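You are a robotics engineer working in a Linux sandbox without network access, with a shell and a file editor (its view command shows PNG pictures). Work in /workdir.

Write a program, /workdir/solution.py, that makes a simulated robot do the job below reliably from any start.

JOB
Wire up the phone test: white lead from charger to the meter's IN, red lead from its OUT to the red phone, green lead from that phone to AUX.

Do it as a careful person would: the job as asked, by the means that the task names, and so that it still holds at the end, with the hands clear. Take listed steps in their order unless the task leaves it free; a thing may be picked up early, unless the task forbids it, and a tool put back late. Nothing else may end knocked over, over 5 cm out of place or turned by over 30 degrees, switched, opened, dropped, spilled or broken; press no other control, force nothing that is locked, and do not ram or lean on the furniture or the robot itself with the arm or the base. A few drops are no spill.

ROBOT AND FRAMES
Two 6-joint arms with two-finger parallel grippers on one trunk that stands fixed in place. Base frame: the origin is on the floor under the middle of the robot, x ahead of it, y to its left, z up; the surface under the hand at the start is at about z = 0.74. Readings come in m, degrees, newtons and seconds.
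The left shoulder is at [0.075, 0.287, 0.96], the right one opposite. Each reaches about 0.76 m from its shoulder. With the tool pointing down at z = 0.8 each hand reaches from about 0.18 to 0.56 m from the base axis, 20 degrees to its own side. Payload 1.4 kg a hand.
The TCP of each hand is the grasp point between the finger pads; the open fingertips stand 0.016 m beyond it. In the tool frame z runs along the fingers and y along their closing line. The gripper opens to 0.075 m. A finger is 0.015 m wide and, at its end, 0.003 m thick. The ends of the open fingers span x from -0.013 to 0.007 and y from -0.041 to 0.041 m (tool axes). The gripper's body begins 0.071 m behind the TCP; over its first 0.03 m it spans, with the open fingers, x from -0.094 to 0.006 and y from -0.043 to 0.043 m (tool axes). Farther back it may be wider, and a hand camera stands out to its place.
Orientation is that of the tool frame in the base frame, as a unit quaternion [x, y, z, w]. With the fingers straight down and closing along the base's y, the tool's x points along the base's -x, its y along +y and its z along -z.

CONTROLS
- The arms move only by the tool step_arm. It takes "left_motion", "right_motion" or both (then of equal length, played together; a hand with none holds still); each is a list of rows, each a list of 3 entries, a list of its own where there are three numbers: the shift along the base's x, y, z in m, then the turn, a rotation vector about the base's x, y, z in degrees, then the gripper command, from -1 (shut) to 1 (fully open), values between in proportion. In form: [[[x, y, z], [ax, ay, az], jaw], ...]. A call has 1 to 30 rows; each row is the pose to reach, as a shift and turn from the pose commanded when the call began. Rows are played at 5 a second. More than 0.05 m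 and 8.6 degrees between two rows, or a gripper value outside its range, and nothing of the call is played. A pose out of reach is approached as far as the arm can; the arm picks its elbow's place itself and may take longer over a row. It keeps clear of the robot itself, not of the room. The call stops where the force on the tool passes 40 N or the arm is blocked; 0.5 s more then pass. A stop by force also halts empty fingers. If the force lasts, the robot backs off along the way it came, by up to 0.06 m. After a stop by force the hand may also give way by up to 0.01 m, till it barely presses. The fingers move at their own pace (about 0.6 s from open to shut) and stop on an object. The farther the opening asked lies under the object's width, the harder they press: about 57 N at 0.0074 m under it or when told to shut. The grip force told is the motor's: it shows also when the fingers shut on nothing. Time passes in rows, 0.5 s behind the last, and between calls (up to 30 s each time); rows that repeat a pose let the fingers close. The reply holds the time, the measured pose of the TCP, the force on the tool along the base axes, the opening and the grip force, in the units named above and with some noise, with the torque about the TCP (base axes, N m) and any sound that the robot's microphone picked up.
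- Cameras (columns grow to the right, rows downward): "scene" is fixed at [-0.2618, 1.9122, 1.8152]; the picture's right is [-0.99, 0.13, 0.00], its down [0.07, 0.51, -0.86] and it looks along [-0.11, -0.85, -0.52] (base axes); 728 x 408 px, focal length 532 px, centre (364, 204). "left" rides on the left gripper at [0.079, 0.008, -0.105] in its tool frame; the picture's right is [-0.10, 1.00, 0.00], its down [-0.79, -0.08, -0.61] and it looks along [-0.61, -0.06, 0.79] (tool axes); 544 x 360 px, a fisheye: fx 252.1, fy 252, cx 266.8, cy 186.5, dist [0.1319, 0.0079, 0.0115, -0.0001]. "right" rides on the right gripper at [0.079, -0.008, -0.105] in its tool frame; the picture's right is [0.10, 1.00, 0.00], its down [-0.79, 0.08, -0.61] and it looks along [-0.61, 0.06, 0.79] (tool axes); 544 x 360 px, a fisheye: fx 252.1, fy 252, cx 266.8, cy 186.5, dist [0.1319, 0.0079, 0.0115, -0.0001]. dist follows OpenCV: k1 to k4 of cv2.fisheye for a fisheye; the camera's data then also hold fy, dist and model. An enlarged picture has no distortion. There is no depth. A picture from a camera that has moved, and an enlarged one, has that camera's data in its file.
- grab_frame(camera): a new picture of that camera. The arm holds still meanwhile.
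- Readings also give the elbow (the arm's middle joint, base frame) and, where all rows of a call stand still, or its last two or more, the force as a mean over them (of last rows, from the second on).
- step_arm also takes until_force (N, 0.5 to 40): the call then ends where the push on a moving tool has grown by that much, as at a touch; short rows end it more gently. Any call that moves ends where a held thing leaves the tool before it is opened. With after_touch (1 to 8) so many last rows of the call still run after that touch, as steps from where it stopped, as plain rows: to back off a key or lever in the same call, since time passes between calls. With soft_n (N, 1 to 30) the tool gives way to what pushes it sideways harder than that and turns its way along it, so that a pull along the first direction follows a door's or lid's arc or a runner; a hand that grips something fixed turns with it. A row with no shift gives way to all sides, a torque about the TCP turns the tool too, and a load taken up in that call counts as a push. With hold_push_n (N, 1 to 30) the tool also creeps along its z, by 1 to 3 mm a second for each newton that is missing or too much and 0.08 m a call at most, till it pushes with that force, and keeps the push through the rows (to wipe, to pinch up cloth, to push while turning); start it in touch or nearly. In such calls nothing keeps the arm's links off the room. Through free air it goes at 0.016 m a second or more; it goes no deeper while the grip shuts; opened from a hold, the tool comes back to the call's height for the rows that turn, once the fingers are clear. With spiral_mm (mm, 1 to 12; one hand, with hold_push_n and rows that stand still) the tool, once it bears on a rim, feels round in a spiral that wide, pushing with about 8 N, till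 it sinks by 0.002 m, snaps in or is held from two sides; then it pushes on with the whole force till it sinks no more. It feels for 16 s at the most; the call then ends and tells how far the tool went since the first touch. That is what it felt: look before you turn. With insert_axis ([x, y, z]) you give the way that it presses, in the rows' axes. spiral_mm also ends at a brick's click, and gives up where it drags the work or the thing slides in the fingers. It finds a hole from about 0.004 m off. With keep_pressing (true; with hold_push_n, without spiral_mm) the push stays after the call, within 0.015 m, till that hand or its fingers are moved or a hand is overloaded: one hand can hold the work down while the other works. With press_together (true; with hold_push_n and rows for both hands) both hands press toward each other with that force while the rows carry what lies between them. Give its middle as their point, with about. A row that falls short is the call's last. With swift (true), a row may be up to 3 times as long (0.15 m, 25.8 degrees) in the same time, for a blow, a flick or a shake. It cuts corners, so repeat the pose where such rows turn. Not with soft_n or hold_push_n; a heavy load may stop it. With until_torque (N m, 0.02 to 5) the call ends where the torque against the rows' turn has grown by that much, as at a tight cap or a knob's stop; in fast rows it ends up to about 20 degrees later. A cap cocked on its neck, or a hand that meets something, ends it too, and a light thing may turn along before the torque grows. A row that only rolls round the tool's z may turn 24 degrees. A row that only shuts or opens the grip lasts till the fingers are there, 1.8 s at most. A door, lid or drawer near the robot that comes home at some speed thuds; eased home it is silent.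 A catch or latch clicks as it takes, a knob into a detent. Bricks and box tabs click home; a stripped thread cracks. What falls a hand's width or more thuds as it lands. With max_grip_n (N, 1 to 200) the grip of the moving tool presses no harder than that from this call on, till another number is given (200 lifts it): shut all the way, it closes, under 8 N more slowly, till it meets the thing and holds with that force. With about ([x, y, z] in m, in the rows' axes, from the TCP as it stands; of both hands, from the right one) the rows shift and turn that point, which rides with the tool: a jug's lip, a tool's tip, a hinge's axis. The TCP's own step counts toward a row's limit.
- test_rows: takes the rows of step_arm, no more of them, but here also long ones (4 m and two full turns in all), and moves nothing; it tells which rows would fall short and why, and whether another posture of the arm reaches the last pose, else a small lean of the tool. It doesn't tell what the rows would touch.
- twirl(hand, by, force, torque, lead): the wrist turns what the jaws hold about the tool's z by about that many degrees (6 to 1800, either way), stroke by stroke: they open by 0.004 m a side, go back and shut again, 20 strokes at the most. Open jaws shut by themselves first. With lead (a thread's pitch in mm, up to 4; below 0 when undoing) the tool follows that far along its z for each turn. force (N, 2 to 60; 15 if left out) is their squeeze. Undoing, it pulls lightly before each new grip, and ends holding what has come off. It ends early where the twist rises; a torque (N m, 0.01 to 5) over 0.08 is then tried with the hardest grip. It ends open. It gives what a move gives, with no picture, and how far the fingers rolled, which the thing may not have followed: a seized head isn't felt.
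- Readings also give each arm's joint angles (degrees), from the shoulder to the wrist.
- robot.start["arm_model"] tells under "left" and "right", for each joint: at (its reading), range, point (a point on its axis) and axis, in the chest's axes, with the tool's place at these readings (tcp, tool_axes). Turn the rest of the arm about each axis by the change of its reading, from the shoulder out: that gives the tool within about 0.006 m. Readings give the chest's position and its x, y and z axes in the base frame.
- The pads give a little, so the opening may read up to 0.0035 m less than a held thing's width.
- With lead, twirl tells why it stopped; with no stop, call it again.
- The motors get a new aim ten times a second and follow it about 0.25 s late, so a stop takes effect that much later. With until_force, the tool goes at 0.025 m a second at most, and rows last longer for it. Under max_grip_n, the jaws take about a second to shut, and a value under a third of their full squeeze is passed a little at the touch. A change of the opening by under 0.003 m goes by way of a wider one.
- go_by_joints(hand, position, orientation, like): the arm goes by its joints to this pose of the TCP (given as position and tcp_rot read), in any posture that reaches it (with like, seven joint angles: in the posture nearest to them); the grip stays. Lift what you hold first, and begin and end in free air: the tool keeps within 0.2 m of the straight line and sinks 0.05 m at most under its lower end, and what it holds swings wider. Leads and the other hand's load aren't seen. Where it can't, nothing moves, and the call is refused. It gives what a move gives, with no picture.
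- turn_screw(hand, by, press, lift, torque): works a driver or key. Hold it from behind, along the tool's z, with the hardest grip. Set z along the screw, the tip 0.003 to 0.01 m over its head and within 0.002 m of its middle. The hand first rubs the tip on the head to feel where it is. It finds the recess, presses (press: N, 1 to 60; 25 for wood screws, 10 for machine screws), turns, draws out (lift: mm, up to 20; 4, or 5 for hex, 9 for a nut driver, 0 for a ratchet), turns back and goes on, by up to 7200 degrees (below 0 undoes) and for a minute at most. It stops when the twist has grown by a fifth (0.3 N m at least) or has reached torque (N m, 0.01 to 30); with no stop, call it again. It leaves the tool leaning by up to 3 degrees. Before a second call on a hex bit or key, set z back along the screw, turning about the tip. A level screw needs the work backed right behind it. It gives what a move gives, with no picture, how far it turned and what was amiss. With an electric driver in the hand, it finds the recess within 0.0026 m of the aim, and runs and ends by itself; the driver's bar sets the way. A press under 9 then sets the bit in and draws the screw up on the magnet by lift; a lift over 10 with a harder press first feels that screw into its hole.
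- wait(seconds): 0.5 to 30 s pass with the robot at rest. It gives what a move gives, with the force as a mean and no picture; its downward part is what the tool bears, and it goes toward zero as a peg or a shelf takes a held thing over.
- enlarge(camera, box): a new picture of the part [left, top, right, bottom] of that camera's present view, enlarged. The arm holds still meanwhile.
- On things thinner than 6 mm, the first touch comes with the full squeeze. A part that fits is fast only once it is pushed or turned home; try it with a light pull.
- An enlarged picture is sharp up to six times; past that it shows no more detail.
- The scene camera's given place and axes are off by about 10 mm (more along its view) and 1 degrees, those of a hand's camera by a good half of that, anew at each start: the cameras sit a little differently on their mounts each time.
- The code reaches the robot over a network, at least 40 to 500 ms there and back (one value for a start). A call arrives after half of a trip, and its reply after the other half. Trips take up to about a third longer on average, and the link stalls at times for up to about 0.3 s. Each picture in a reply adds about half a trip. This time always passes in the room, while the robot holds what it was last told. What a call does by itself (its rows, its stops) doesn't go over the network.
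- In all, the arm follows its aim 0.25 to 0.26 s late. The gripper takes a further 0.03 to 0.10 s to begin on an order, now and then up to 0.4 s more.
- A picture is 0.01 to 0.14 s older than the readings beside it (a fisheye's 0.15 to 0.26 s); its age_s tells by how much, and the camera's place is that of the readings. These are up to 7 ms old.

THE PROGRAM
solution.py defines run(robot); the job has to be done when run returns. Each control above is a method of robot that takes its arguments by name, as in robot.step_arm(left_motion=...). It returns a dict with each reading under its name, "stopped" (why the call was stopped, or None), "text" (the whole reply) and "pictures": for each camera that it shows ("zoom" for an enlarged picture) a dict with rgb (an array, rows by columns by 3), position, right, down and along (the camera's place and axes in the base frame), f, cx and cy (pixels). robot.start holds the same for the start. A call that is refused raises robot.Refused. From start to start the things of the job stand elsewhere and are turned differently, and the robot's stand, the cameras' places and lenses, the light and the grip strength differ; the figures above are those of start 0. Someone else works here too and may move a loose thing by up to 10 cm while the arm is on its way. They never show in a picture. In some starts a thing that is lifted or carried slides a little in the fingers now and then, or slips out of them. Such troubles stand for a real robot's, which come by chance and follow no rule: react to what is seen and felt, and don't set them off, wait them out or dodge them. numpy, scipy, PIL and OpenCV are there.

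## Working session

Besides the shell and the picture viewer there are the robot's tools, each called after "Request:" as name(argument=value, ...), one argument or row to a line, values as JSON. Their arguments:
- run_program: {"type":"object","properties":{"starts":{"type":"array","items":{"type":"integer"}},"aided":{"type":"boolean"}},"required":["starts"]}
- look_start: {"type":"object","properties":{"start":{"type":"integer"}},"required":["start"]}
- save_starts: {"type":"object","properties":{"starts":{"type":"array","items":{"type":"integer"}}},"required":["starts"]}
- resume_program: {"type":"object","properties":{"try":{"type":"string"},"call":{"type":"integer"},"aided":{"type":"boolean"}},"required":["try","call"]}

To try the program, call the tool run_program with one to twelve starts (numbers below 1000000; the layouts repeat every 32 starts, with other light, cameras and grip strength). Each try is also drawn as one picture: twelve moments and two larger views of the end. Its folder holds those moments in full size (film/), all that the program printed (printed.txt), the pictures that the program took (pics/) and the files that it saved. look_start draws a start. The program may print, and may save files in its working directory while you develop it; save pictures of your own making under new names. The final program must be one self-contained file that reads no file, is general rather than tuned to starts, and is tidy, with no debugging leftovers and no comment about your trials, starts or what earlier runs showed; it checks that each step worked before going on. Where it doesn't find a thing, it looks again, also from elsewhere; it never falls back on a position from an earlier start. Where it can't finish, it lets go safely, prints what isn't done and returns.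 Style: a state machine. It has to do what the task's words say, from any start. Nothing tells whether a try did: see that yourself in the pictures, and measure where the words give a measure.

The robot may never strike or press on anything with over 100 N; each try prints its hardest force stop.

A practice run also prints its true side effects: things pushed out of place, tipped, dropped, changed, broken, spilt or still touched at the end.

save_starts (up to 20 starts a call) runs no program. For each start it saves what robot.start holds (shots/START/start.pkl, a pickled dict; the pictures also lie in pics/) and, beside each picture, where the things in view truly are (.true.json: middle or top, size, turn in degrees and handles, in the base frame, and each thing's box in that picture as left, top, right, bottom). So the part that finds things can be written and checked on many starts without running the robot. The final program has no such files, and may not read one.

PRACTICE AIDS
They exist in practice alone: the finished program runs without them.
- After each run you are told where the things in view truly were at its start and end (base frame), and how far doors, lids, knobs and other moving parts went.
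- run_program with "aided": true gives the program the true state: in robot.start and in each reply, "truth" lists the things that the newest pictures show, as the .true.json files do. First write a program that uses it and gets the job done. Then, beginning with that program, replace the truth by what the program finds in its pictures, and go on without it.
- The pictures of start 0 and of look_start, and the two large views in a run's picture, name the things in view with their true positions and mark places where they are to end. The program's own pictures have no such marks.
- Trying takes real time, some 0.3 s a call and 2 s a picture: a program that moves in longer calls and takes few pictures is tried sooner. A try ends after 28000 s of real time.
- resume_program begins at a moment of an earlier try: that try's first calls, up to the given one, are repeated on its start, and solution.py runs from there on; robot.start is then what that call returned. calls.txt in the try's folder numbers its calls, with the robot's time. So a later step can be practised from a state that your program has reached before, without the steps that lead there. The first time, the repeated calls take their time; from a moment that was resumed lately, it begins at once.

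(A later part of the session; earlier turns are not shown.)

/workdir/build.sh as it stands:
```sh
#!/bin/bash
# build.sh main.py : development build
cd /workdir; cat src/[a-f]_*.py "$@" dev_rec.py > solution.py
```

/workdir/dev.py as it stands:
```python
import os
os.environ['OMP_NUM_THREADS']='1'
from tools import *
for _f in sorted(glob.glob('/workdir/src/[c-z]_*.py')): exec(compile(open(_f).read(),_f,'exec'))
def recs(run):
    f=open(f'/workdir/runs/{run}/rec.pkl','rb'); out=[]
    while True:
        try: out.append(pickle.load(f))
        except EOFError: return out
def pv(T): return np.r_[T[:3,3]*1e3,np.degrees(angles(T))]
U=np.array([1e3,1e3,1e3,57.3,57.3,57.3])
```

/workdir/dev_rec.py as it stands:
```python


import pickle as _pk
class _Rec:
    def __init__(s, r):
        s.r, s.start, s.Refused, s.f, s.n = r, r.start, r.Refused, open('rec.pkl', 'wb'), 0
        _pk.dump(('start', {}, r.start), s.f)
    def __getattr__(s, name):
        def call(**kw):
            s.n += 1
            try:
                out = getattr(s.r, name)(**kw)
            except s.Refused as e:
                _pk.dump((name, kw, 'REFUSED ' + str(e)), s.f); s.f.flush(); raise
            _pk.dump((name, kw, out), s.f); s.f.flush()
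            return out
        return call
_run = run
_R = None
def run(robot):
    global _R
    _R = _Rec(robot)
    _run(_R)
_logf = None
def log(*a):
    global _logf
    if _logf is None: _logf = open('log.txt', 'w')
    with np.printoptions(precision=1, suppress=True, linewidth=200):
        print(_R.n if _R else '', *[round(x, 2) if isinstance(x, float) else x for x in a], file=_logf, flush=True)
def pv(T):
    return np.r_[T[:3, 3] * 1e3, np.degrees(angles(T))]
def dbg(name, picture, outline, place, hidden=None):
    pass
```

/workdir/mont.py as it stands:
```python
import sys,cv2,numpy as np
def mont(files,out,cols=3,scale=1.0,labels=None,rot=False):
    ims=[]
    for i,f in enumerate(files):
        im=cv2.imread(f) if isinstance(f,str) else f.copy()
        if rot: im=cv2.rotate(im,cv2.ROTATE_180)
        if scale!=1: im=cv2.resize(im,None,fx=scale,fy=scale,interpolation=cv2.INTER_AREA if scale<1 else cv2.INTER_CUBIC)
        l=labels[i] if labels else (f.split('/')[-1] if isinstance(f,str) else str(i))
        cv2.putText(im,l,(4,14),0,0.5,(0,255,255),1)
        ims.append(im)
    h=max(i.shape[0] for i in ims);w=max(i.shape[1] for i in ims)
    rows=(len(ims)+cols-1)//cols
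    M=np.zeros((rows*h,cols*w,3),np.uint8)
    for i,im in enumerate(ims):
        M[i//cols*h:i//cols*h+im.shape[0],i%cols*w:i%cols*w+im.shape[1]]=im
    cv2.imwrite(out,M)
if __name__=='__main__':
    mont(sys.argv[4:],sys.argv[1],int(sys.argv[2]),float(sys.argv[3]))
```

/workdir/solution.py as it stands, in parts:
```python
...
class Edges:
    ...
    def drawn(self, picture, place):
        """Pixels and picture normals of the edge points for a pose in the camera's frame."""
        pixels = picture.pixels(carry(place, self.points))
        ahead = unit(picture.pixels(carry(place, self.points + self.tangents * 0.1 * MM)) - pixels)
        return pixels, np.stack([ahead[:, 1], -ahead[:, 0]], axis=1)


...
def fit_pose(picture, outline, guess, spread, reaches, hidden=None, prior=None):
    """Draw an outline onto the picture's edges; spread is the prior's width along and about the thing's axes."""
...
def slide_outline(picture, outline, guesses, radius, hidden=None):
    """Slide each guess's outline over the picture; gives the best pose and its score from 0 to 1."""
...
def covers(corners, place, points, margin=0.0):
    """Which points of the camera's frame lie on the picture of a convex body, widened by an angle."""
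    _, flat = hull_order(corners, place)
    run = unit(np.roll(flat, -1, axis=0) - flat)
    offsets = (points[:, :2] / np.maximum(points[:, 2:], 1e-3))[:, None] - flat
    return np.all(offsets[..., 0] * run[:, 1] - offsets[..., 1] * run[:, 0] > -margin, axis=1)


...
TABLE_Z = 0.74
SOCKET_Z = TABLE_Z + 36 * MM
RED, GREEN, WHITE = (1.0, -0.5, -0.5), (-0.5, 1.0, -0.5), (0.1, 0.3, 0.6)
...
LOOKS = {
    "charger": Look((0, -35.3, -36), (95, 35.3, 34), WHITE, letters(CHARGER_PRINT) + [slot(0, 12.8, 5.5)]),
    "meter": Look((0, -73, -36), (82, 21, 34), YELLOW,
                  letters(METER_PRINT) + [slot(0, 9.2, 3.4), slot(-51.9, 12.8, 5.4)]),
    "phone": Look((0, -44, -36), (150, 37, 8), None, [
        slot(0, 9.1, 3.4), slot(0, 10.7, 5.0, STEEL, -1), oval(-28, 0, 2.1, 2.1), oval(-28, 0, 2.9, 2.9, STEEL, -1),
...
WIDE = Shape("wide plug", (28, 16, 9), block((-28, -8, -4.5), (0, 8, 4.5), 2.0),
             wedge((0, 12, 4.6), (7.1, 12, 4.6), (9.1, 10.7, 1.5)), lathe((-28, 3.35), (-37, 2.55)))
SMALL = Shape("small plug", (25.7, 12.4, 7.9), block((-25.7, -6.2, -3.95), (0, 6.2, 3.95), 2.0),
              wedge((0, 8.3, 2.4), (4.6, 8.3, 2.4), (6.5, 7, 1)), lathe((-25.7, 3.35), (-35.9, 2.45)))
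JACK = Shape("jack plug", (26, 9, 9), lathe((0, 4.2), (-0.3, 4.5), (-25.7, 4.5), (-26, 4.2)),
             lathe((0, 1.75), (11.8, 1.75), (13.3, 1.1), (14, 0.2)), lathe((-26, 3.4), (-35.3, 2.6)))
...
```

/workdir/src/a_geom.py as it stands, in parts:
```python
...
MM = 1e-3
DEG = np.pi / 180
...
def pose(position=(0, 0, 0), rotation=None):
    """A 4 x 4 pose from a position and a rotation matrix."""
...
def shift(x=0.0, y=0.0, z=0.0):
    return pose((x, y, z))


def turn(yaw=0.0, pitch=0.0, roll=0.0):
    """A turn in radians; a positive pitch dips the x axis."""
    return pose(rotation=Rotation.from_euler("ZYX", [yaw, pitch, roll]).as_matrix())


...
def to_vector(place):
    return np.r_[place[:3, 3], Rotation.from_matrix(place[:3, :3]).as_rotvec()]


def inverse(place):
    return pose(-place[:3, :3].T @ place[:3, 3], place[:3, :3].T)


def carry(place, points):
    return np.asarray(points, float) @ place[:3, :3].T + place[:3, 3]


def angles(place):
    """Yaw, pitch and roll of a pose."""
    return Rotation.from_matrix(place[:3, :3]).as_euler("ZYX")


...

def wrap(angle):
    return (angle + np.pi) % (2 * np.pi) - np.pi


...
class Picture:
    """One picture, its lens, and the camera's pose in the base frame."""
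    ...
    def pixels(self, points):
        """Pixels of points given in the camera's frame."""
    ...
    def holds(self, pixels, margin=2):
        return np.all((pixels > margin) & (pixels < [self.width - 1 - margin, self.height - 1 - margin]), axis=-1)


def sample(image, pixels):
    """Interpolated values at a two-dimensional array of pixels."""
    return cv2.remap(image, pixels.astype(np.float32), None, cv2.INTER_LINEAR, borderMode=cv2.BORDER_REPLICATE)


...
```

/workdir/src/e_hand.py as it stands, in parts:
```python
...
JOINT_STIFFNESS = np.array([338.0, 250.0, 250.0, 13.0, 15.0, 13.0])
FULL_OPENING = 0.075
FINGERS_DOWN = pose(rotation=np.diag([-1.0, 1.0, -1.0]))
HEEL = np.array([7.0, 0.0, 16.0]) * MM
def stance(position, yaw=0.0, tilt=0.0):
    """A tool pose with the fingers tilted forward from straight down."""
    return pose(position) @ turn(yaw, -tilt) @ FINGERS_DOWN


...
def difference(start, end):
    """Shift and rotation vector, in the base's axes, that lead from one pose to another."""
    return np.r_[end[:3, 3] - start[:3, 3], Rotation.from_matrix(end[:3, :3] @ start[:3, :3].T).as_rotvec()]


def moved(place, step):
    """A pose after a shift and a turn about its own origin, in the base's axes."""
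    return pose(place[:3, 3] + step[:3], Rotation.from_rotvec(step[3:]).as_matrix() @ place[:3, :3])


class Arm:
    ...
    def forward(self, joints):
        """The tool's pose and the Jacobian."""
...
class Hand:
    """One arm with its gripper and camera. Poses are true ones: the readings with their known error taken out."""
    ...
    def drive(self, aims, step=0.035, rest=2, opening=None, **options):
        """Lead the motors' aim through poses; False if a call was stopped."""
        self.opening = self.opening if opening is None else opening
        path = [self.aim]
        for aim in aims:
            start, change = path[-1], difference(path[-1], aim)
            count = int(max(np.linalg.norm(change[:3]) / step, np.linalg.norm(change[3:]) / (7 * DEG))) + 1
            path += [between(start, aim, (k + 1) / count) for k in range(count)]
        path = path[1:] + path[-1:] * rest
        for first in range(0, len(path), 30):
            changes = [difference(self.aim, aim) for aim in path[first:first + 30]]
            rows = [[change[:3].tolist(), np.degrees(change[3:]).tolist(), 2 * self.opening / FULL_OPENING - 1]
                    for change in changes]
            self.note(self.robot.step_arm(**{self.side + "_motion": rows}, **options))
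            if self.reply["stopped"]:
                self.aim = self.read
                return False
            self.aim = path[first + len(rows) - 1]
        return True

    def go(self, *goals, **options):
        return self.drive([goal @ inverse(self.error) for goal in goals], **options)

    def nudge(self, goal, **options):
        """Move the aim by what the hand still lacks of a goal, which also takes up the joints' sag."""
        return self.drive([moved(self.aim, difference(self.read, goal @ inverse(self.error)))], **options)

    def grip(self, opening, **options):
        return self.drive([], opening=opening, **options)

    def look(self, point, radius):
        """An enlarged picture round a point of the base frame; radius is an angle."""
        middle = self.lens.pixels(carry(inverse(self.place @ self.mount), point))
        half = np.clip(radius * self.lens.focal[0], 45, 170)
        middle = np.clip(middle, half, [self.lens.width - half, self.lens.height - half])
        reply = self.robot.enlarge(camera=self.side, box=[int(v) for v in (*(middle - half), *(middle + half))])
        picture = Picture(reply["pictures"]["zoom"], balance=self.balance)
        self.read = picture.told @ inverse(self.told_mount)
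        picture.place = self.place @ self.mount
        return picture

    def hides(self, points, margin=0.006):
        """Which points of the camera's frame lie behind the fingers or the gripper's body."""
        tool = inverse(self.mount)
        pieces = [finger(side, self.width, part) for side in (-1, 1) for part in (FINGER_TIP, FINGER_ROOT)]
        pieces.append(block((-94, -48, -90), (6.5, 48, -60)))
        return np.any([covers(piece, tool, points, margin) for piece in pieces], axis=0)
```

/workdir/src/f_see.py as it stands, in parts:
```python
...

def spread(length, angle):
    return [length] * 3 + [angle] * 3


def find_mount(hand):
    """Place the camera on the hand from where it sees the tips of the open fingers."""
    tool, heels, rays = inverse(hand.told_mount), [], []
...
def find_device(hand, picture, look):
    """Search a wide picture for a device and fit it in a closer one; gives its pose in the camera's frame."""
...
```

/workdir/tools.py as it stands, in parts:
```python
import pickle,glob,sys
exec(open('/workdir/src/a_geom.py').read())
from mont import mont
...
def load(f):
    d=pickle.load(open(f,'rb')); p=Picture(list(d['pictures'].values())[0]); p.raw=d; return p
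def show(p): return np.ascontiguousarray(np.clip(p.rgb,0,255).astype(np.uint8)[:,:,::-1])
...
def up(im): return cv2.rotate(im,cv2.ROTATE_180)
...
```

```bash
cd /workdir && python - <<'EOF'
from dev import *
for s in (0,1,2,6,11):
    R=recs(f'009_start{s}')
    for n,h in ((16,'left'),(32,'left'),(49,'right'),(65,'right')):
        o=R[n][2]; print(s,h[0],o[h+'_position'],o[h+'_mean force'] if h+'_mean force' in o else o[h+'_ft_force'],o[h+'_joint angles'],o['text'].split('\n')[-1][:100] if 'chest' not in o['text'].split('\n')[-1] else '')
EOF
ls runs/009_start2/film
```

```text
0 l [0.299, 0.2317, 0.8122] [2.2, 0.5, -0.8] [19.5, -5.9, 0.0, 155.0, 2.2, 99.4, 16.0] 
0 l [0.3004, -0.0843, 0.8151] [0.92, -2.93, -1.57] [63.2, 36.4, 0.0, 96.7, 26.4, 114.8, 45.4] 
0 r [0.2948, 0.0662, 0.8123] [0.7, 2.4, 2.8] [62.8, 36.3, 0.0, 96.6, 32.6, 116.4, 55.9] 
0 r [0.2971, -0.2729, 0.815] [2.9, -0.1, 0.2] [7.7, -10.3, 0.0, 158.3, 1.3, 93.0, 5.1] 
1 l [0.3378, 0.2769, 0.8089] [1.5, 0.81, -1.13] [5.8, -0.7, 0.0, 153.8, -7.0, 93.0, 4.3] 
1 l [0.3408, -0.0488, 0.8052] [1.86, -3.35, -1.84] [57.2, 36.1, 0.0, 100.4, 22.6, 117.5, 49.1] 
1 r [0.3392, 0.0879, 0.807] [1.44, 3.38, -1.76] [59.8, 37.5, 0.0, 100.1, 12.5, 114.1, 32.2] 
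1 r [0.3451, -0.2818, 0.8088] [1.53, 0.59, -1.21] [-0.3, -0.2, 0.0, 155.7, -12.2, 78.8, -17.2] 
2 l [0.2934, 0.3293, 0.8132] [2.3, -0.7, -0.8] [-8.7, -10.0, 0.0, 158.2, 2.1, 86.0, -6.9] 
2 l [0.3025, -0.0062, 0.814] [1.1, -2.82, -1.65] [57.9, 25.9, 0.0, 113.9, 22.0, 116.6, 52.9] 
2 r [0.3038, 0.1177, 0.8083] [1.05, 3.58, -1.4] [65.5, 38.3, 0.0, 98.4, 13.0, 114.9, 32.0] 
2 r [0.2915, -0.2627, 0.8087] [-0.18, 1.48, 8.51] [5.9, -10.3, 0.0, 160.9, -1.9, 81.2, -16.2] stopped in row 5 (right hand): the force on the tool passed its limit at 51 N (the readings are from
6 l [0.2899, 0.1952, 0.8136] [1.7, -0.7, -0.7] [29.6, -4.2, 0.0, 152.7, 4.9, 104.1, 25.0] 
6 l [0.3106, -0.0843, 0.8116] [1.29, -3.79, -1.24] [61.4, 37.2, 0.0, 96.3, 24.2, 112.0, 38.9] 
6 r [0.2902, 0.0478, 0.8129] [1.6, 2.0, 3.0] [61.9, 33.2, 0.0, 101.5, 31.4, 115.9, 56.6] 
6 r [0.3062, -0.3117, 0.816] [1.27, 0.37, -0.63] [-3.2, -8.8, 0.0, 157.1, 0.5, 88.7, -2.5] 
11 l [0.2968, 0.2769, 0.812] [2.4, 0.5, -0.5] [6.9, -9.2, 0.0, 158.1, 1.1, 93.2, 5.3] 
11 l [0.3009, -0.0646, 0.8133] [1.14, -3.03, -1.34] [62.4, 35.3, 0.0, 98.6, 29.6, 117.6, 56.3] 
11 r [0.305, 0.0925, 0.8132] [2.7, 4.3, -0.7] [63.1, 37.9, 0.0, 94.9, 25.7, 114.6, 44.6] 
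11 r [0.3079, -0.2609, 0.8176] [1.35, -0.31, -0.51] [7.8, -9.6, 0.0, 158.4, -2.4, 87.0, -4.5] 
00_0s.png
01_11s.png
02_18s.png
03_31s.png
04_46s.png
05_53s.png
06_66s.png
07_72s.png
08_86s.png
09_99s.png
10_107s.png
11_121s.png
```

View /workdir/runs/009_start2/film.png

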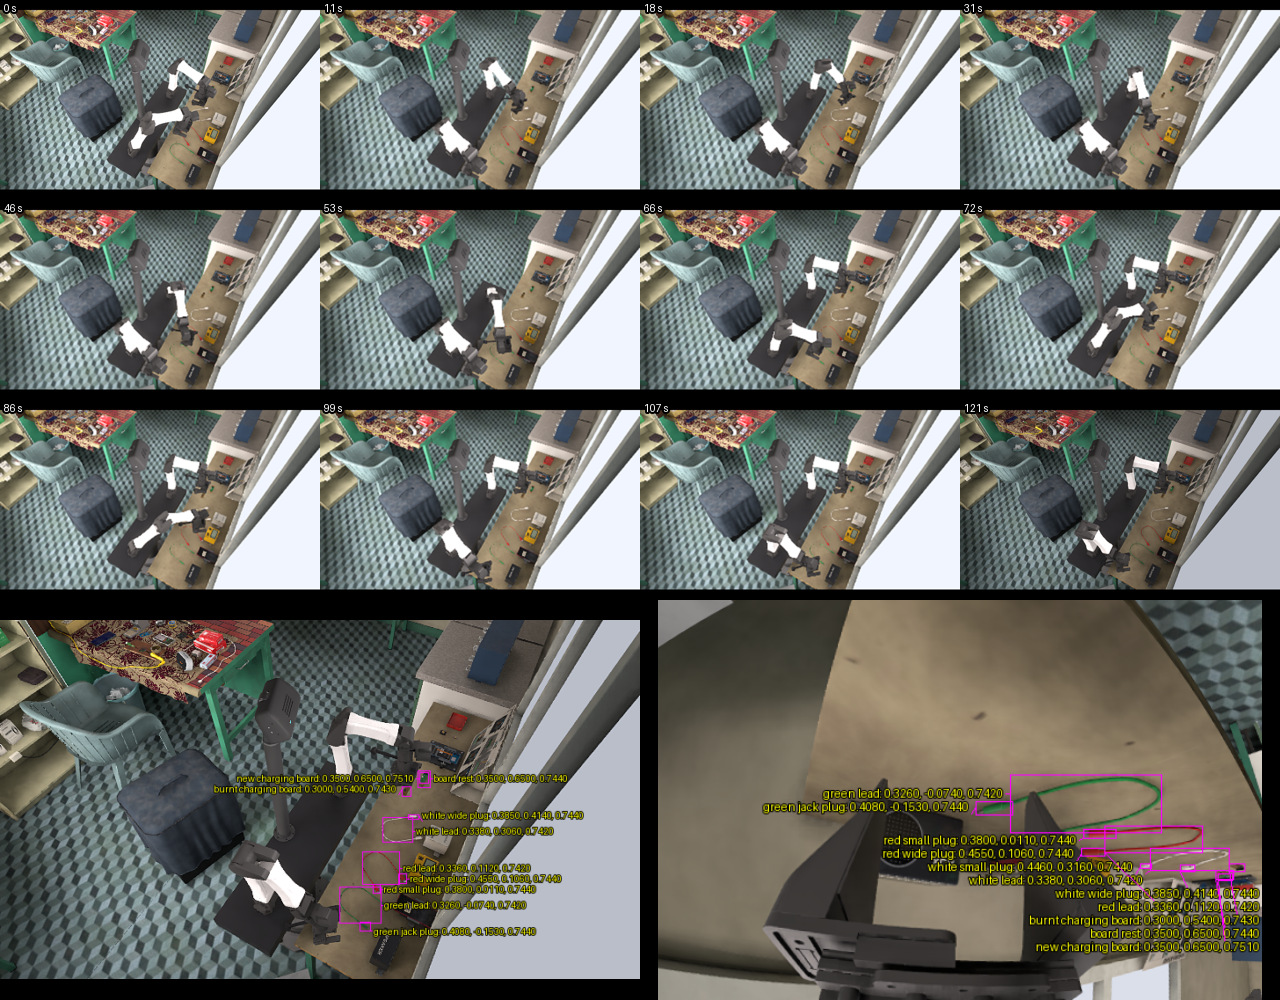

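```bash
cd /workdir && cat > x_probe.py <<'EOF'


def run(robot):
    hands = {s: Hand(robot, s) for s in ("left", "right")}
    hand = hands["right"]
    hands["left"].go(stance((0.28, 0.36, 1.0), 0, 10 * DEG))
    hand.go(stance((0.36, -0.2, 0.88)), rest=3)
    for y in (-0.3, -0.1):
      for z, tilt in ((0.757, 30), (0.81, 35), (0.757, 0)):
        rows = []
        for x in np.arange(0.34, 0.18, -0.01):
            d = difference(hand.aim, stance((x, y, z), 0, tilt * DEG))
            rows.append([d[:3].tolist(), np.degrees(d[3:]).tolist(), 1])
        log(y, z, tilt, robot.test_rows(right_motion=rows)["text"])
    for k, (p, yaw, tilt) in enumerate((((0.30, -0.05, 0.93), 90, 30), ((0.27, -0.05, 1.02), 60, -20), ((0.24, -0.1, 1.05), 0, -10))):
        hand.go(stance(p, yaw * DEG, tilt * DEG), rest=3)
        log(pv(hand.read @ FINGERS_DOWN), hand.reply["text"][-300:])
        robot.grab_frame(camera="right")
    robot.enlarge(camera="scene", box=[120, 100, 300, 280])
EOF
./build.sh x_probe.py
```

```text
(no output)
```

Request:
run_program(
  starts=[0],
)

```text
start 0: the program ran to its end; ended at 15 s after 15 calls; force stops 0; side effects: none; picture: runs/010_start0/film.png
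truly, at the start (base frame, m): white lead middle [0.38, 0.304, 0.742]; white wide plug middle [0.497, 0.314, 0.744], turned -113.0 degrees; white small plug middle [0.441, 0.213, 0.744], turned -113.0 degrees; red lead middle [0.276, -0.009, 0.742]; red wide plug middle [0.36, 0.076, 0.744], turned -73.0 degrees; red small plug middle [0.382, -0.042, 0.744], turned -74.0 degrees; green lead middle [0.287, -0.127, 0.742]; green jack plug middle [0.406, -0.099, 0.744], turned -105.0 degrees; green jack plug middle [0.362, -0.211, 0.744], turned -105.0 degrees; burnt charging board middle [0.3, 0.44, 0.743], turned -90.0 degrees
truly, at the end (base frame, m): white lead middle [0.38, 0.304, 0.742]; white wide plug middle [0.497, 0.314, 0.744], turned -113.0 degrees; white small plug middle [0.441, 0.213, 0.744], turned -113.0 degrees; red lead middle [0.276, -0.009, 0.742]; red wide plug middle [0.36, 0.076, 0.744], turned -73.0 degrees; red small plug middle [0.382, -0.042, 0.744], turned -74.0 degrees; green lead middle [0.287, -0.127, 0.742]; green jack plug middle [0.406, -0.099, 0.744], turned -105.0 degrees; green jack plug middle [0.362, -0.211, 0.744], turned -105.0 degrees; burnt charging board middle [0.3, 0.44, 0.743], turned -90.0 degrees; new charging board middle [0.35, 0.55, 0.751], turned -90.0 degrees; board rest middle [0.35, 0.55, 0.744], turned -90.0 degrees
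```

```bash
cd /workdir && cut -c1-700 runs/010_start0/log.txt | head -50; python - <<'EOF'
from dev import *
R=recs('010_start0'); ims=[]
for n,k,o in R[1:]:
    if o.get('pictures'):
        p=Picture(list(o['pictures'].values())[0]); im=show(p)
        if n=='grab_frame':
            for z,c in ((0.86,(0,255,0)),(0.80,(0,255,255))):
              for x in (0.10,0.15):
                for u,v in p.pixels(carry(inverse(p.place),[(x,y,z) for y in np.arange(-.4,.4,.02)])): cv2.circle(im,(int(u),int(v)),1,c,-1)
            im=up(im)
        ims.append(im)
mont(ims,'view/a.png',2,1)
EOF
```

```text
3 -0.3 0.76 30 right hand would fall short: row 4, 5, 6, 7, 8, 9, 10, 11, 12, 13, 14, 15, 16, 17 (row 4: the arm would meet the robot's body; short by 0.005 m and 0.0 degrees; no clear posture reaches the last pose from here)
4 -0.3 0.81 35 right hand would fall short: row 4, 5, 6, 7, 8, 9, 10, 11, 12, 13, 14, 15, 16, 17 (row 4: the arm would meet the robot's body; short by 0.009 m and 0.0 degrees; no clear posture reaches the last pose from here)
5 -0.3 0.76 0 right hand would fall short: row 15, 16, 17 (row 15: the arm would meet the robot's body; short by 0.007 m and 0.0 degrees; no clear posture reaches the last pose from here; it does with the tool turned by [-11.0, 11.0, 0.0] degrees about the base axes)
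6 -0.1 0.76 30 right hand would fall short: row 4, 5, 6, 7, 8, 9, 10, 11, 12, 13, 14, 15, 16, 17 (row 4: the arm would meet the robot's body; short by 0.005 m and 0.0 degrees; no clear posture reaches the last pose from here; it does with the tool turned by [0.0, 30.0, 0.0] degrees about the base axes)
7 -0.1 0.81 35 right hand would fall short: row 4, 5, 6, 7, 8, 9, 10, 11, 12, 13, 14, 15, 16, 17 (row 4: the arm would meet the robot's body; short by 0.009 m and 0.0 degrees; no clear posture reaches the last pose from here; it does with the tool turned by [0.0, 30.0, 0.0] degrees about the base axes)
8 -0.1 0.76 0 every row is in reach
9 [300.1 -51.2 928.9  89.1 -29.3   0.4] th: 0.075
right_finger_force: 0.1
right_joint angles: [40.5, 5.6, 0.0, 111.4, 42.9, 68.2, -44.8]
right_elbow: [0.0957, -0.2708, 1.2238]
right joints allow a turn about the tool's z of: [170.0, -70.0]
chest position: [0.0002, -0.0, 0.96]
chest axes: [[1.0, 0.0, 0.0], [0.0, 1.0, 0.0], [0.0, 0.0, 1.0]]
11 [280.5 -47.9 990.   70.8   2.4   3.2] of reach, approached as far as the arm can: row 7 (row 7: joint 4 at its end (1 is at the shoulder); short by 0.011 m and 7.0 degrees)
right joints allow a turn about the tool's z of: [140.0, -100.0]
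chest position: [0.0002, -0.0, 0.96]
chest axes: [[1.0, 0.0, 0.0], [0.0, 1.0, 0.0], [0.0, 0.0, 1.0]]
13 [ 247.  -100.  1019.2   10.6   -5.9    1.2] idth: 0.075
right_finger_force: 0.0
right_joint angles: [43.3, 3.7, 0.0, 91.0, 79.6, 92.1, 32.5]
right_elbow: [0.0873, -0.2743, 1.2224]
right joints allow a turn about the tool's z of: [80.0, -160.0]
chest position: [0.0002, -0.0, 0.96]
chest axes: [[1.0, 0.0, 0.0], [0.0, 1.0, 0.0], [0.0, 0.0, 1.0]]
```

View /workdir/view/a.png

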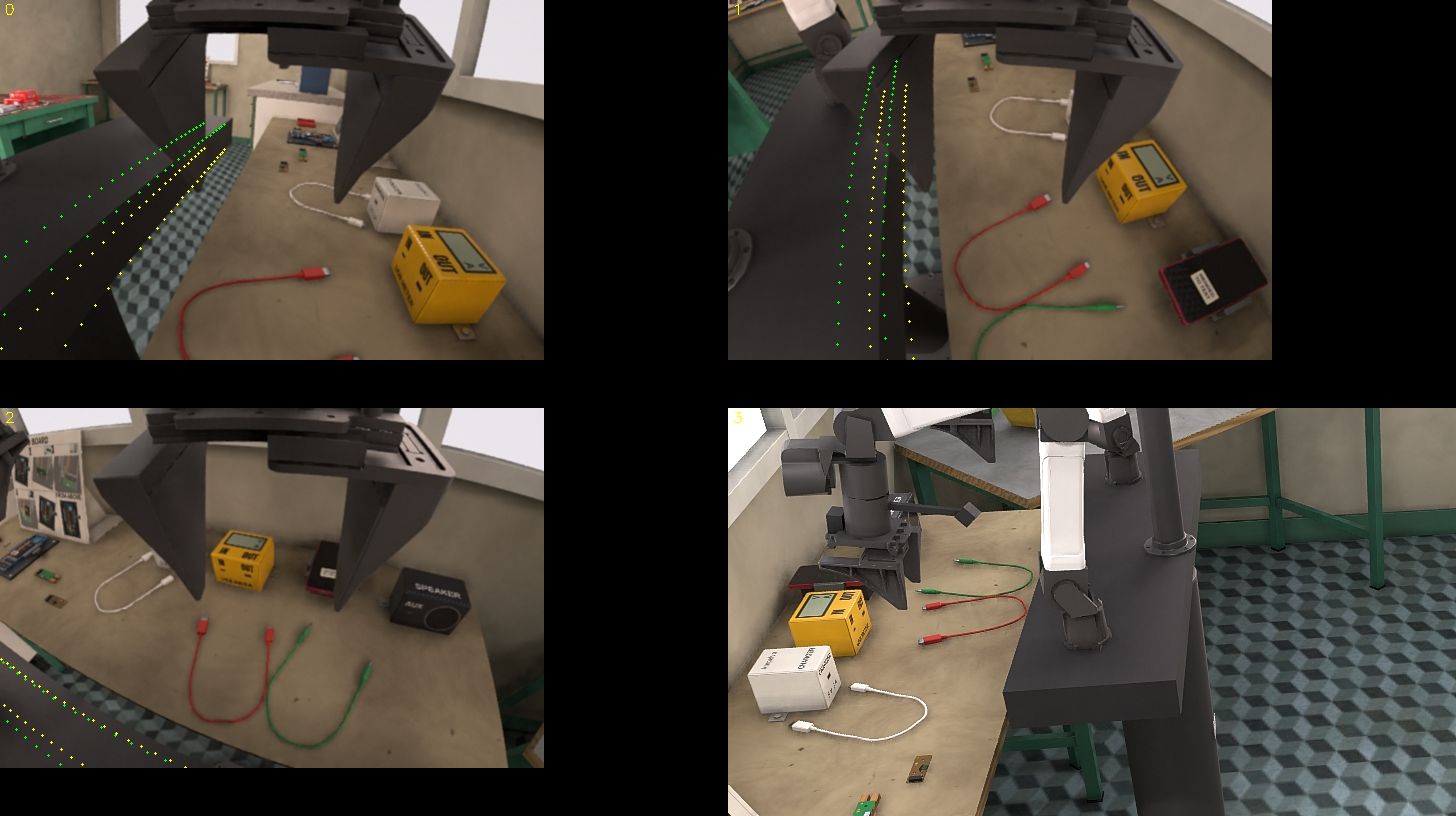

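```bash
cd /workdir && python - <<'EOF'
from dev import *
ims=[up(show(load(f'runs/008_start0/{n}_{k}.pkl'))) for k in ('down','up') for n in ('wide','small','jack')]
mont(ims,'view/a.png',3,0.8)
EOF
```

```text
(no output)
```

View /workdir/view/a.png

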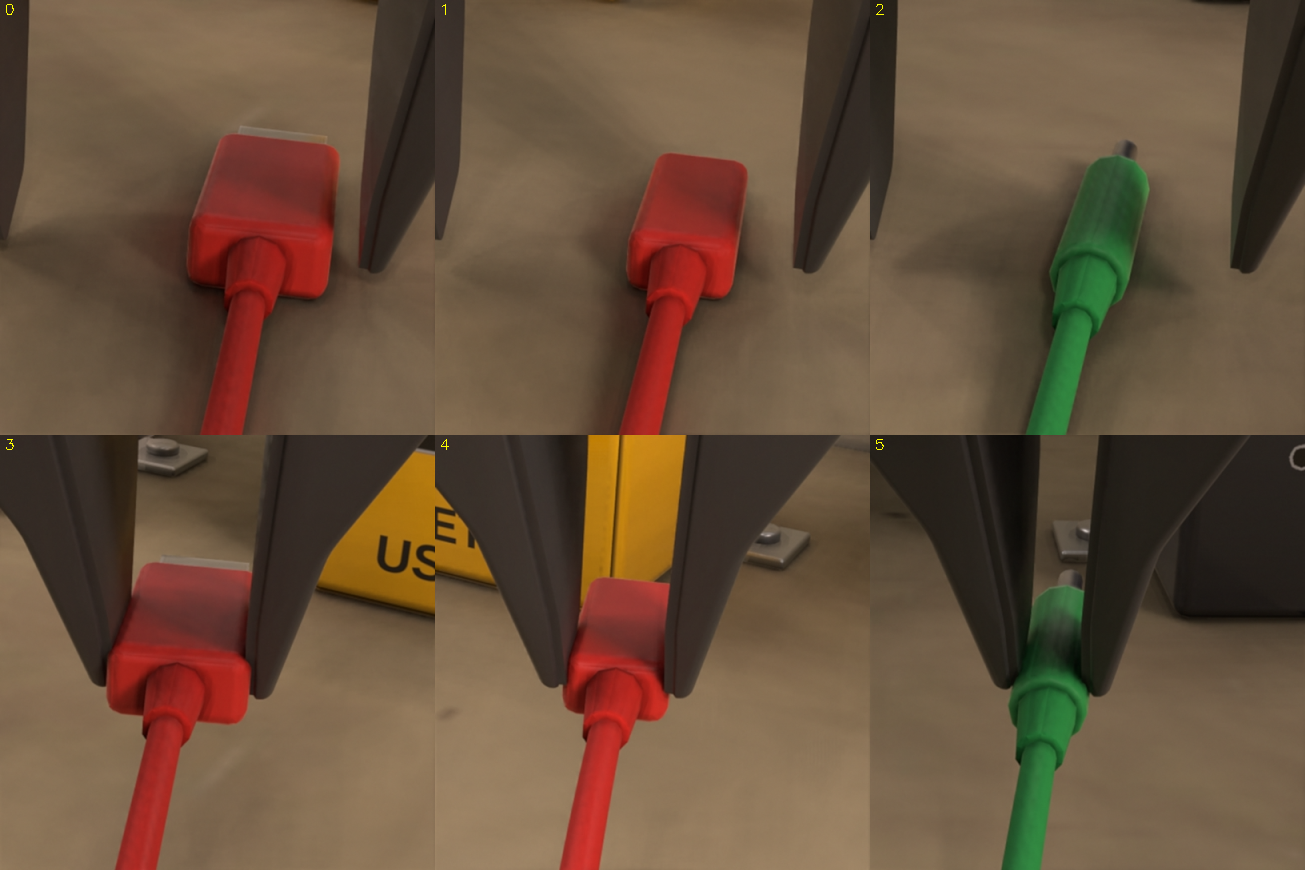

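```bash
cd /workdir && python - <<'EOF'
s=open('src/e_hand.py').read()
old=s[s.index('    def go(self'):s.index('    def grip(self')]
new='''    def go(self, *goals, **options):
        """Move through poses by what the readings lack of them, which also takes up the joints' sag."""
        self.aim = self.read
        return self.drive([goal @ inverse(self.error) for goal in goals], **options)

    def settle(self, goal, within, tries=4, **options):
        """Move to a pose, and again while friction leaves the hand short of it."""
        for _ in range(tries):
            if not self.go(goal, **options):
                return False
            if np.linalg.norm(difference(self.place, goal) * spread(1.0, 0.04)) < within:
                break
        return True

    def anchor(self, seen, known):
        """Correct the readings so that a thing seen from the camera lies at its known pose."""
        self.error = inverse(self.read) @ known @ inverse(seen) @ inverse(self.mount)

    @property
    def camera(self):
        return self.place @ self.mount

'''
s=s.replace(old,new).replace('inverse(self.place @ self.mount)','inverse(self.camera)').replace('picture.place = self.place @ self.mount','picture.place = self.camera')
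s=s.replace('''            if self.reply["stopped"]:
                self.aim = self.read''','''            if self.reply["stopped"] or "out of reach" in self.reply["text"]:
                self.aim = self.read''')
open('src/e_hand.py','w').write(s)
s=open('src/f_see.py').read()
s=s.replace('''def spread(length, angle):
    return [length] * 3 + [angle] * 3


''','')
s+='''

def upright(place, height):
    """A pose set level, at a given height."""
    return pose((*place[:2, 3], height)) @ turn(angles(place)[0])


def track_device(hand, look, place, radius, hidden):
    """Fit a device that is expected at a pose, and anchor the hand on it."""
    middle = carry(place, (0, (look.low[1] + look.high[1]) / 4, -10 * MM))
    picture = hand.look(middle, 0.06 / np.linalg.norm(middle - hand.camera[:3, 3]))
    guess = inverse(picture.place) @ place
    pixels = int(radius / np.linalg.norm(guess[:3, 3]) * picture.focal[0]) + 4
    guesses = [pose(guess[:3, 3] * farther) @ guess @ turn(roll=roll)
               for farther in (0, -0.025, 0.025) for roll in (0, -2 * DEG, 2 * DEG)]
    start, _ = slide_outline(picture, look.coarse, guesses, pixels, hidden)
    prior = pose(start[:3, 3], guess[:3, :3])
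    fit = fit_pose(picture, look.fine, start, spread(4 * MM, 0.5 * DEG), (6, 4, 3, 2, 2), hidden, prior)
    dbg("dev", picture, look.fine, fit.place, hidden)
    log("  device", fit.share, fit.count, to_vector(inverse(guess) @ fit.place) * [1e3, 1e3, 1e3, 57.3, 57.3, 57.3])
    if fit.share > 0.6 and fit.count > 40:
        hand.anchor(fit.place, place)
        return True
    return False


def top_view(hand, picture, devices):
    """The bench as seen from straight above, a pixel a millimetre, as logarithms of its colour over the bench's own."""
    x, y = picture.place[:2, 3]
    xs, ys = np.arange(max(0.19, x - 0.02), min(0.6, x + 0.4), MM), np.arange(y - 0.24, y + 0.24, MM)
    grid = np.dstack([*np.meshgrid(xs, ys, indexing="ij"), np.full((len(xs), len(ys)), TABLE_Z + 5 * MM)])
    camera = inverse(picture.place)
    points = carry(camera, grid)
    pixels, few = picture.pixels(points), points[::2, ::2].reshape(-1, 3)
    covered = hand.hides(few)
    for name, place in devices.items():
        covered |= covers(LOOKS[name].corners, camera @ place, few, -0.005)
    covered = covered.reshape(points[::2, ::2].shape[:2]).repeat(2, axis=0).repeat(2, axis=1)
    clear = picture.holds(pixels) & ~covered[:len(xs), :len(ys)]
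    colours = sample(picture.rgb, pixels)
    usual = np.median(colours[clear], axis=0)
    colours[~clear] = usual
    bench = cv2.medianBlur(np.clip(colours * 110 / usual, 0, 255).astype(np.uint8), 71) * usual / 110
    return grid, np.log((colours + 8) / (bench + 8)).astype(np.float32), clear


def plug_stamp(shape, yaw):
    """Weights that sum a colour over a plug's body and cord, less that colour round about."""
    rows, columns = np.mgrid[-32:33, -32:33] * MM
    along = rows * np.cos(yaw) + columns * np.sin(yaw)
    across = np.abs(columns * np.cos(yaw) - rows * np.sin(yaw))
    end, side = shape.length / 2, shape.width / 2
    areas = ((0.85, (np.abs(along) < end - MM) & (across < side - 0.5 * MM)),
             (0.15, (along < -end) & (along > -end - 14 * MM) & (across < 2 * MM)),
             (-0.6, (np.abs(along) < end) & (across > side + MM) & (across < side + 4 * MM)),
             (-0.3, (along < -end - 3 * MM) & (along > -end - 14 * MM) & (across > 4.5 * MM) & (across < 8 * MM)),
             (-0.1, (along > end + 3 * MM) & (along < end + 17 * MM) & (across < 3 * MM)))
    return sum(weight * area / area.sum() for weight, area in areas).astype(np.float32)


def plug_guesses(grid, tints, shape, colour):
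    """Poses on the bench that look like a plug of this shape and colour, the likeliest first."""
    red, green, blue = np.moveaxis(tints, 2, 0)
    if colour == WHITE:
        field = np.clip(np.minimum((blue - 0.15) / 0.25, (blue - red + 0.05) / 0.1), 0, 1)
    else:
        field = np.clip(((red - green if colour == RED else green - red) - 0.15) / 0.3, 0, 1)
    yaws = np.arange(-180, 180, 10) * DEG
    scores = np.array([cv2.filter2D(field, -1, plug_stamp(shape, yaw), borderType=cv2.BORDER_CONSTANT) for yaw in yaws])
    best, guesses = scores.max(axis=0), []
    while len(guesses) < 4 and best.max() > 0.5:
        cell = np.unravel_index(best.argmax(), best.shape)
        yaw = yaws[scores[:, cell[0], cell[1]].argmax()]
        log("  guess", float(best.max()), grid[cell] * 1e3, yaw / DEG)
        guesses.append(pose((*grid[cell][:2], TABLE_Z + shape.height / 2)) @ turn(yaw) @ shift(shape.length / 2))
        best[np.linalg.norm(grid - grid[cell], axis=2) < 20 * MM] = 0
    return guesses


def fit_lying_plug(hand, picture, shape, colour, place, radius, yaws):
    """Fit a plug that is expected to lie flat within a radius of a pose."""
    def outline(place):
        return shape.outline(place, colour)

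    guess, back = inverse(picture.place) @ place, shift(-shape.length / 2)
    guesses = [pose(guess[:3, 3] * farther) @ guess @ back @ turn(yaw) @ inverse(back)
               for farther in (0, -0.05, 0.05) for yaw in yaws]
    pixels = int(radius / np.linalg.norm(guess[:3, 3]) * picture.focal[0])
    start, _ = slide_outline(picture, outline, guesses, pixels, hand.hides)
    scale = picture.focal[0] / np.linalg.norm(guess[:3, 3]) * MM
    reaches = np.maximum(np.array([1.2, 0.9, 0.6, 0.4, 0.3, 0.3]) * scale, 2)
    fit = fit_pose(picture, outline, start, [0.01] * 3 + [1 * DEG, 1 * DEG, 10 * DEG], reaches, hand.hides)
    dbg("plug", picture, outline, fit.place, hand.hides)
    return fit


def fit_held_plug(hand, shape, colour, held):
    """Fit the plug between the fingers; gives its pose in the hand."""
    def outline(place):
        return shape.outline(place, colour)

    def hidden(points):
        return hand.hides(points, 0.003)

    tool = inverse(hand.mount)
    picture = hand.look(carry(hand.place @ held, (-0.6 * shape.length, 0, 0)), 0.1)
    back = shift(-0.7 * shape.length)
    guesses = [tool @ held @ back @ turn(pitch=pitch * DEG) @ inverse(back) for pitch in (0, -4, 4, -8, 8, -14, 14)]
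    start, _ = slide_outline(picture, outline, guesses, 30, hidden)
    fit = fit_pose(picture, outline, start, [4 * MM, 2 * MM, 2 * MM, 1 * DEG, 5 * DEG, 1 * DEG], (10, 7, 5, 3, 3), hidden)
    dbg("held", picture, outline, fit.place, hidden)
    fit.place = hand.mount @ fit.place
    return fit
'''
open('src/f_see.py','w').write(s)
s=open('src/a_geom.py').read()
s=s.replace('''def wrap(angle):''','''def spread(length, angle):
    """One value for each of the three shifts, another for each of the three turns."""
    return np.repeat([length, angle], 3)


def wrap(angle):''')
open('src/a_geom.py','w').write(s)
EOF
cat > x_ins.py <<'EOF'


JOBS = [("left", WIDE, WHITE, "charger", 0), ("left", SMALL, WHITE, "meter", 0), ("left", WIDE, RED, "meter", -51.9),
        ("right", SMALL, RED, "phone", 0), ("right", JACK, GREEN, "phone", -28), ("right", JACK, GREEN, "speaker", 0)]
def grasp_pose(shape, tilt=30 * DEG):
    return pose((5 * MM - shape.length, 0, 0.5 * MM - shape.height / 2)) @ stance((0, 0, 0), 0, tilt) @ pose(-HEEL)
def park(hand):
    sign = 1 if hand.side == "left" else -1
    hand.go(pose((0, 0, max(0, 0.88 - hand.place[2, 3]))) @ hand.place, stance((0.30, sign * 0.38, 1.0), 0, 15 * DEG))
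def run(robot):
    hands = {s: Hand(robot, s) for s in ("left", "right")}
    devices = {}
    park(hands["right"])
    for s, sign, names in (("left", 1, ("charger", "meter")), ("right", -1, ("meter", "phone", "speaker"))):
        hand = hands[s]
        hand.go(stance((0.31, sign * 0.15, 0.89)), rest=3)
        log(s, find_mount(hand))
        for name in names:
            y = dict(charger=0.25, meter=0.08, phone=-0.09, speaker=-0.27)[name]
            hand.go(stance((0.35, y, 0.91), 0, 35 * DEG), rest=3)
            wide = hand.look((0.51, y, SOCKET_Z), 0.6)
            fit = find_device(hand, wide, LOOKS[name])
            devices.setdefault(name, upright(wide.place @ fit.place, SOCKET_Z))
            hand.anchor(fit.place, devices[name])
            log(s, name, fit.share, pv(devices[name]))
        park(hand)
    for s, shape, colour, name, dy in [JOBS[k] for k in (2, 3, 5)]:
        hand, look = hands[s], LOOKS[name]
        socket = devices[name] @ shift(y=dy * MM)
        plug = None
        for x, y in ((0.29, 0.04), (0.36, -0.04), (0.29, -0.1), (0.29, 0.12)):
            hand.go(stance((x, socket[1, 3] + y, 0.9)), rest=3, opening=FULL_OPENING)
            picture = hand.look(carry(hand.camera, (0, 0, 1)), 0.7)
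            grid, tints, clear = top_view(hand, picture, devices)
            for guess in plug_guesses(grid, tints, shape, colour):
                close = hand.look(carry(guess, (-shape.length / 2, 0, 0)), 0.1)
                fit = fit_lying_plug(hand, close, shape, colour, guess, 6 * MM, np.radians([0, -8, 8, 180]))
                log(" plug", shape.name, fit.share, fit.count, pv(close.place @ fit.place))
                if fit.share > 0.7 and abs((close.place @ fit.place)[2, 3] - 0.744) < 0.02:
                    plug = close.place @ fit.place
                    break
            if plug is not None:
                break
        if plug is None:
            continue
        for height in (30, 8, 0, 0, 0):
            flat = upright(plug, TABLE_Z + shape.height / 2)
            hand.error = inverse(hand.read) @ pose((0, 0, flat[2, 3] - plug[2, 3])) @ hand.place
            goal = flat @ grasp_pose(shape)
            log(" grasp off", difference(hand.place, goal) * [1e3, 1e3, 1e3, 57.3, 57.3, 57.3], hand.reply[s + "_ft_force"])
            if height == 0 and np.all(np.abs(difference(hand.place, goal)[:3]) < [0.002, 0.002, 0.0008]):
                break
            hand.go(*([shift(z=0.07) @ goal] if height == 30 else []), shift(z=height * MM) @ goal, opening=shape.width + 16 * MM, step=0.03 if height == 30 else 0.006, rest=3)
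            close = hand.look(carry(flat, (-shape.length / 2, 0, 0)), 0.2)
            fit = fit_lying_plug(hand, close, shape, colour, flat, (12 if height == 30 else 4) * MM, np.radians([0, -4, 4]))
            plug = close.place @ fit.place
            log(" plug", height, fit.share, fit.count, pv(plug))
        hand.grip(0.0, rest=4)
        log(" width", hand.width * 1e3)
        held = inverse(grasp_pose(shape))
        hand.go(shift(z=0.03) @ hand.place, step=0.01)
        for gap in (40, 15, 5, 2, 2):
            fit = fit_held_plug(hand, shape, colour, held)
            held = fit.place
            log(" held", fit.share, fit.count, pv(grasp_pose(shape) @ held))
            if gap < 40:
                def hidden(points):
                    place = inverse(hand.mount) @ held
                    return hand.hides(points) | np.any([covers(c, place, points, 0.005) for c in (shape.body, shape.metal, shape.sleeve, shape.cord)], axis=0)
                track_device(hand, look, devices[name], (15 if gap == 15 else 3) * MM, hidden)
                log("  tip", pv(inverse(socket) @ hand.place @ held @ shift(shape.reach)))
            goal = socket @ shift(-shape.reach - gap * MM) @ inverse(held)
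            hand.settle(goal, 0.4 * MM, 1 if gap == 40 else 4, step=0.02 if gap == 40 else 0.006)
            log("  reached", pv(inverse(socket) @ hand.place @ held @ shift(shape.reach)))
        base, axis = hand.aim, socket[:3, 0]
        start = hand.read
        for lead, force in ((2, 0), (4, 0), (6, 1), (8, 2), (10, 4), (12, 6), (14, 8), (16, 10), (16, 13), (16, 16), (16, 8), (16, 0)):
            lead = min(lead * MM, shape.reach + 2.5 * MM)
            tool, jacobian = hand.arm.forward(hand.joints)
            wrench = np.r_[axis * force, np.cross(carry(hand.place @ held, (0, 0, 0)) - hand.place[:3, 3], axis * force)]
            step = difference(tool, hand.arm.forward(hand.joints + jacobian.T @ wrench / JOINT_STIFFNESS)[0])
            ok = hand.drive([moved(pose(axis * lead) @ base, step)], step=0.003, rest=2)
            log(" push", lead * 1e3, force, pv(inverse(socket) @ hand.place @ held), hand.reply.get(s + "_mean force"), [k + str(v) for k, v in hand.reply.items() if not k.startswith(("left", "right", "chest", "text", "pict", "t", "stopped"))], hand.reply["stopped"])
            if force in (2, 6, 10, 16) or (force == 0 and lead > 5 * MM):
                fit = fit_held_plug(hand, shape, colour, held)
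                keep = hand.error
                track_device(hand, look, devices[name], 6 * MM, hidden)
                log("  seen", fit.share, pv(inverse(socket) @ hand.place @ fit.place), pv(grasp_pose(shape) @ fit.place))
                hand.error = keep
            if not ok:
                break
        hand.grip(shape.width + 8 * MM, rest=3)
        hand.go(pose(-hand.place[:3, 2] * 0.02 + (-0.01, 0, 0)) @ hand.place, step=0.008)
        hand.look(socket[:3, 3], 0.3)
        park(hand)
EOF
./build.sh x_ins.py; cat > replay.py <<'EOF'
"""replay.py run [lo hi]: rerun solution.py on a recording, drawing the fits made between calls lo and hi"""
import os,sys
os.environ['OMP_NUM_THREADS']='1'
import pickle,numpy as np,cv2
from mont import mont
run=sys.argv[1]; want=[]
for a in sys.argv[2:]:
    if a[0].isdigit(): lo,_,hi=a.partition('-'); want+=range(int(lo),int(hi or lo)+1)
src=open('solution.py' if 'new' in sys.argv else f'runs/{run}/solution.py').read()
f=open(f'runs/{run}/rec.pkl','rb')
class Done(BaseException): pass
class Robot:
    class Refused(Exception): pass
    start=pickle.load(f)[2]; n=0
    def __getattr__(s,name):
        def call(**kw):
            if want and s.n>=max(want): raise Done
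            try: nm,k,out=pickle.load(f)
            except EOFError: raise Done
            s.n+=1
            if nm!=name: print('diverged at',s.n,nm,name); raise Done
            if isinstance(out,str): raise s.Refused(out)
            return out
        return call
G={}; exec(compile(src,'solution.py','exec'),G); R=Robot(); ims=[];labs=[]
def dbg(name,p,outline,place,hidden=None):
    if R.n not in want: return
    im=np.ascontiguousarray(np.clip(p.rgb,0,255).astype(np.uint8)[:,:,::-1])
    if outline is not None:
        e=outline(place); px,_=e.drawn(p,place); h=hidden(G['carry'](place,e.points)) if hidden else np.zeros(len(px),bool)
        for (u,v),hh in zip(px,h):
            if p.holds(np.array([u,v])): cv2.circle(im,(int(round(u)),int(round(v))),0 if hh else 1,(255,0,255) if hh else (255,255,0),-1)
    ims.append(cv2.rotate(im,cv2.ROTATE_180)); labs.append(f'{R.n} {name}')
def log(*a):
    if 'log' in sys.argv and (not want or R.n>=min(want)):
        with np.printoptions(precision=1,suppress=True,linewidth=200): print(R.n,*[round(x,2) if isinstance(x,float) else x for x in a])
G['dbg']=dbg; G['log']=log
try: G['_run'](R)
except Done: pass
if ims:
    c=min(len(ims),4 if len(ims)>6 else 3); mont(ims,'view/a.png',c,{4:0.62,3:0.8,2:1,1:1}[c],labs)
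EOF
```

```text
(no output)
```

Request:
run_program(
  starts=[0],
)

```text
start 0: the program ran to its end; ended at 281 s after 219 calls; force stops 1, the hardest at 40 N; side effects: none; picture: runs/011_start0/film.png
truly, at the start (base frame, m): white lead middle [0.38, 0.304, 0.742]; white wide plug middle [0.497, 0.314, 0.744], turned -113.0 degrees; white small plug middle [0.441, 0.213, 0.744], turned -113.0 degrees; red lead middle [0.276, -0.009, 0.742]; red wide plug middle [0.36, 0.076, 0.744], turned -73.0 degrees; red small plug middle [0.382, -0.042, 0.744], turned -74.0 degrees; green lead middle [0.287, -0.127, 0.742]; green jack plug middle [0.406, -0.099, 0.744], turned -105.0 degrees; green jack plug middle [0.362, -0.211, 0.744], turned -105.0 degrees; burnt charging board middle [0.3, 0.44, 0.743], turned -90.0 degrees
truly, at the end (base frame, m): white lead middle [0.38, 0.304, 0.742]; white wide plug middle [0.497, 0.314, 0.744], turned -113.0 degrees; white small plug middle [0.441, 0.213, 0.744], turned -113.0 degrees; red lead middle [0.361, -0.07, 0.744]; red wide plug middle [0.45, 0.019, 0.744], turned -76.0 degrees; red small plug middle [0.456, -0.114, 0.77], turned -75.0 degrees; green lead middle [0.334, -0.184, 0.742]; green jack plug middle [0.411, -0.095, 0.745], turned -88.0 degrees; green jack plug middle [0.45, -0.268, 0.745], turned -102.0 degrees; burnt charging board middle [0.3, 0.44, 0.743], turned -90.0 degrees; new charging board middle [0.35, 0.55, 0.751], turned -90.0 degrees; board rest middle [0.35, 0.55, 0.744], turned -90.0 degrees
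```

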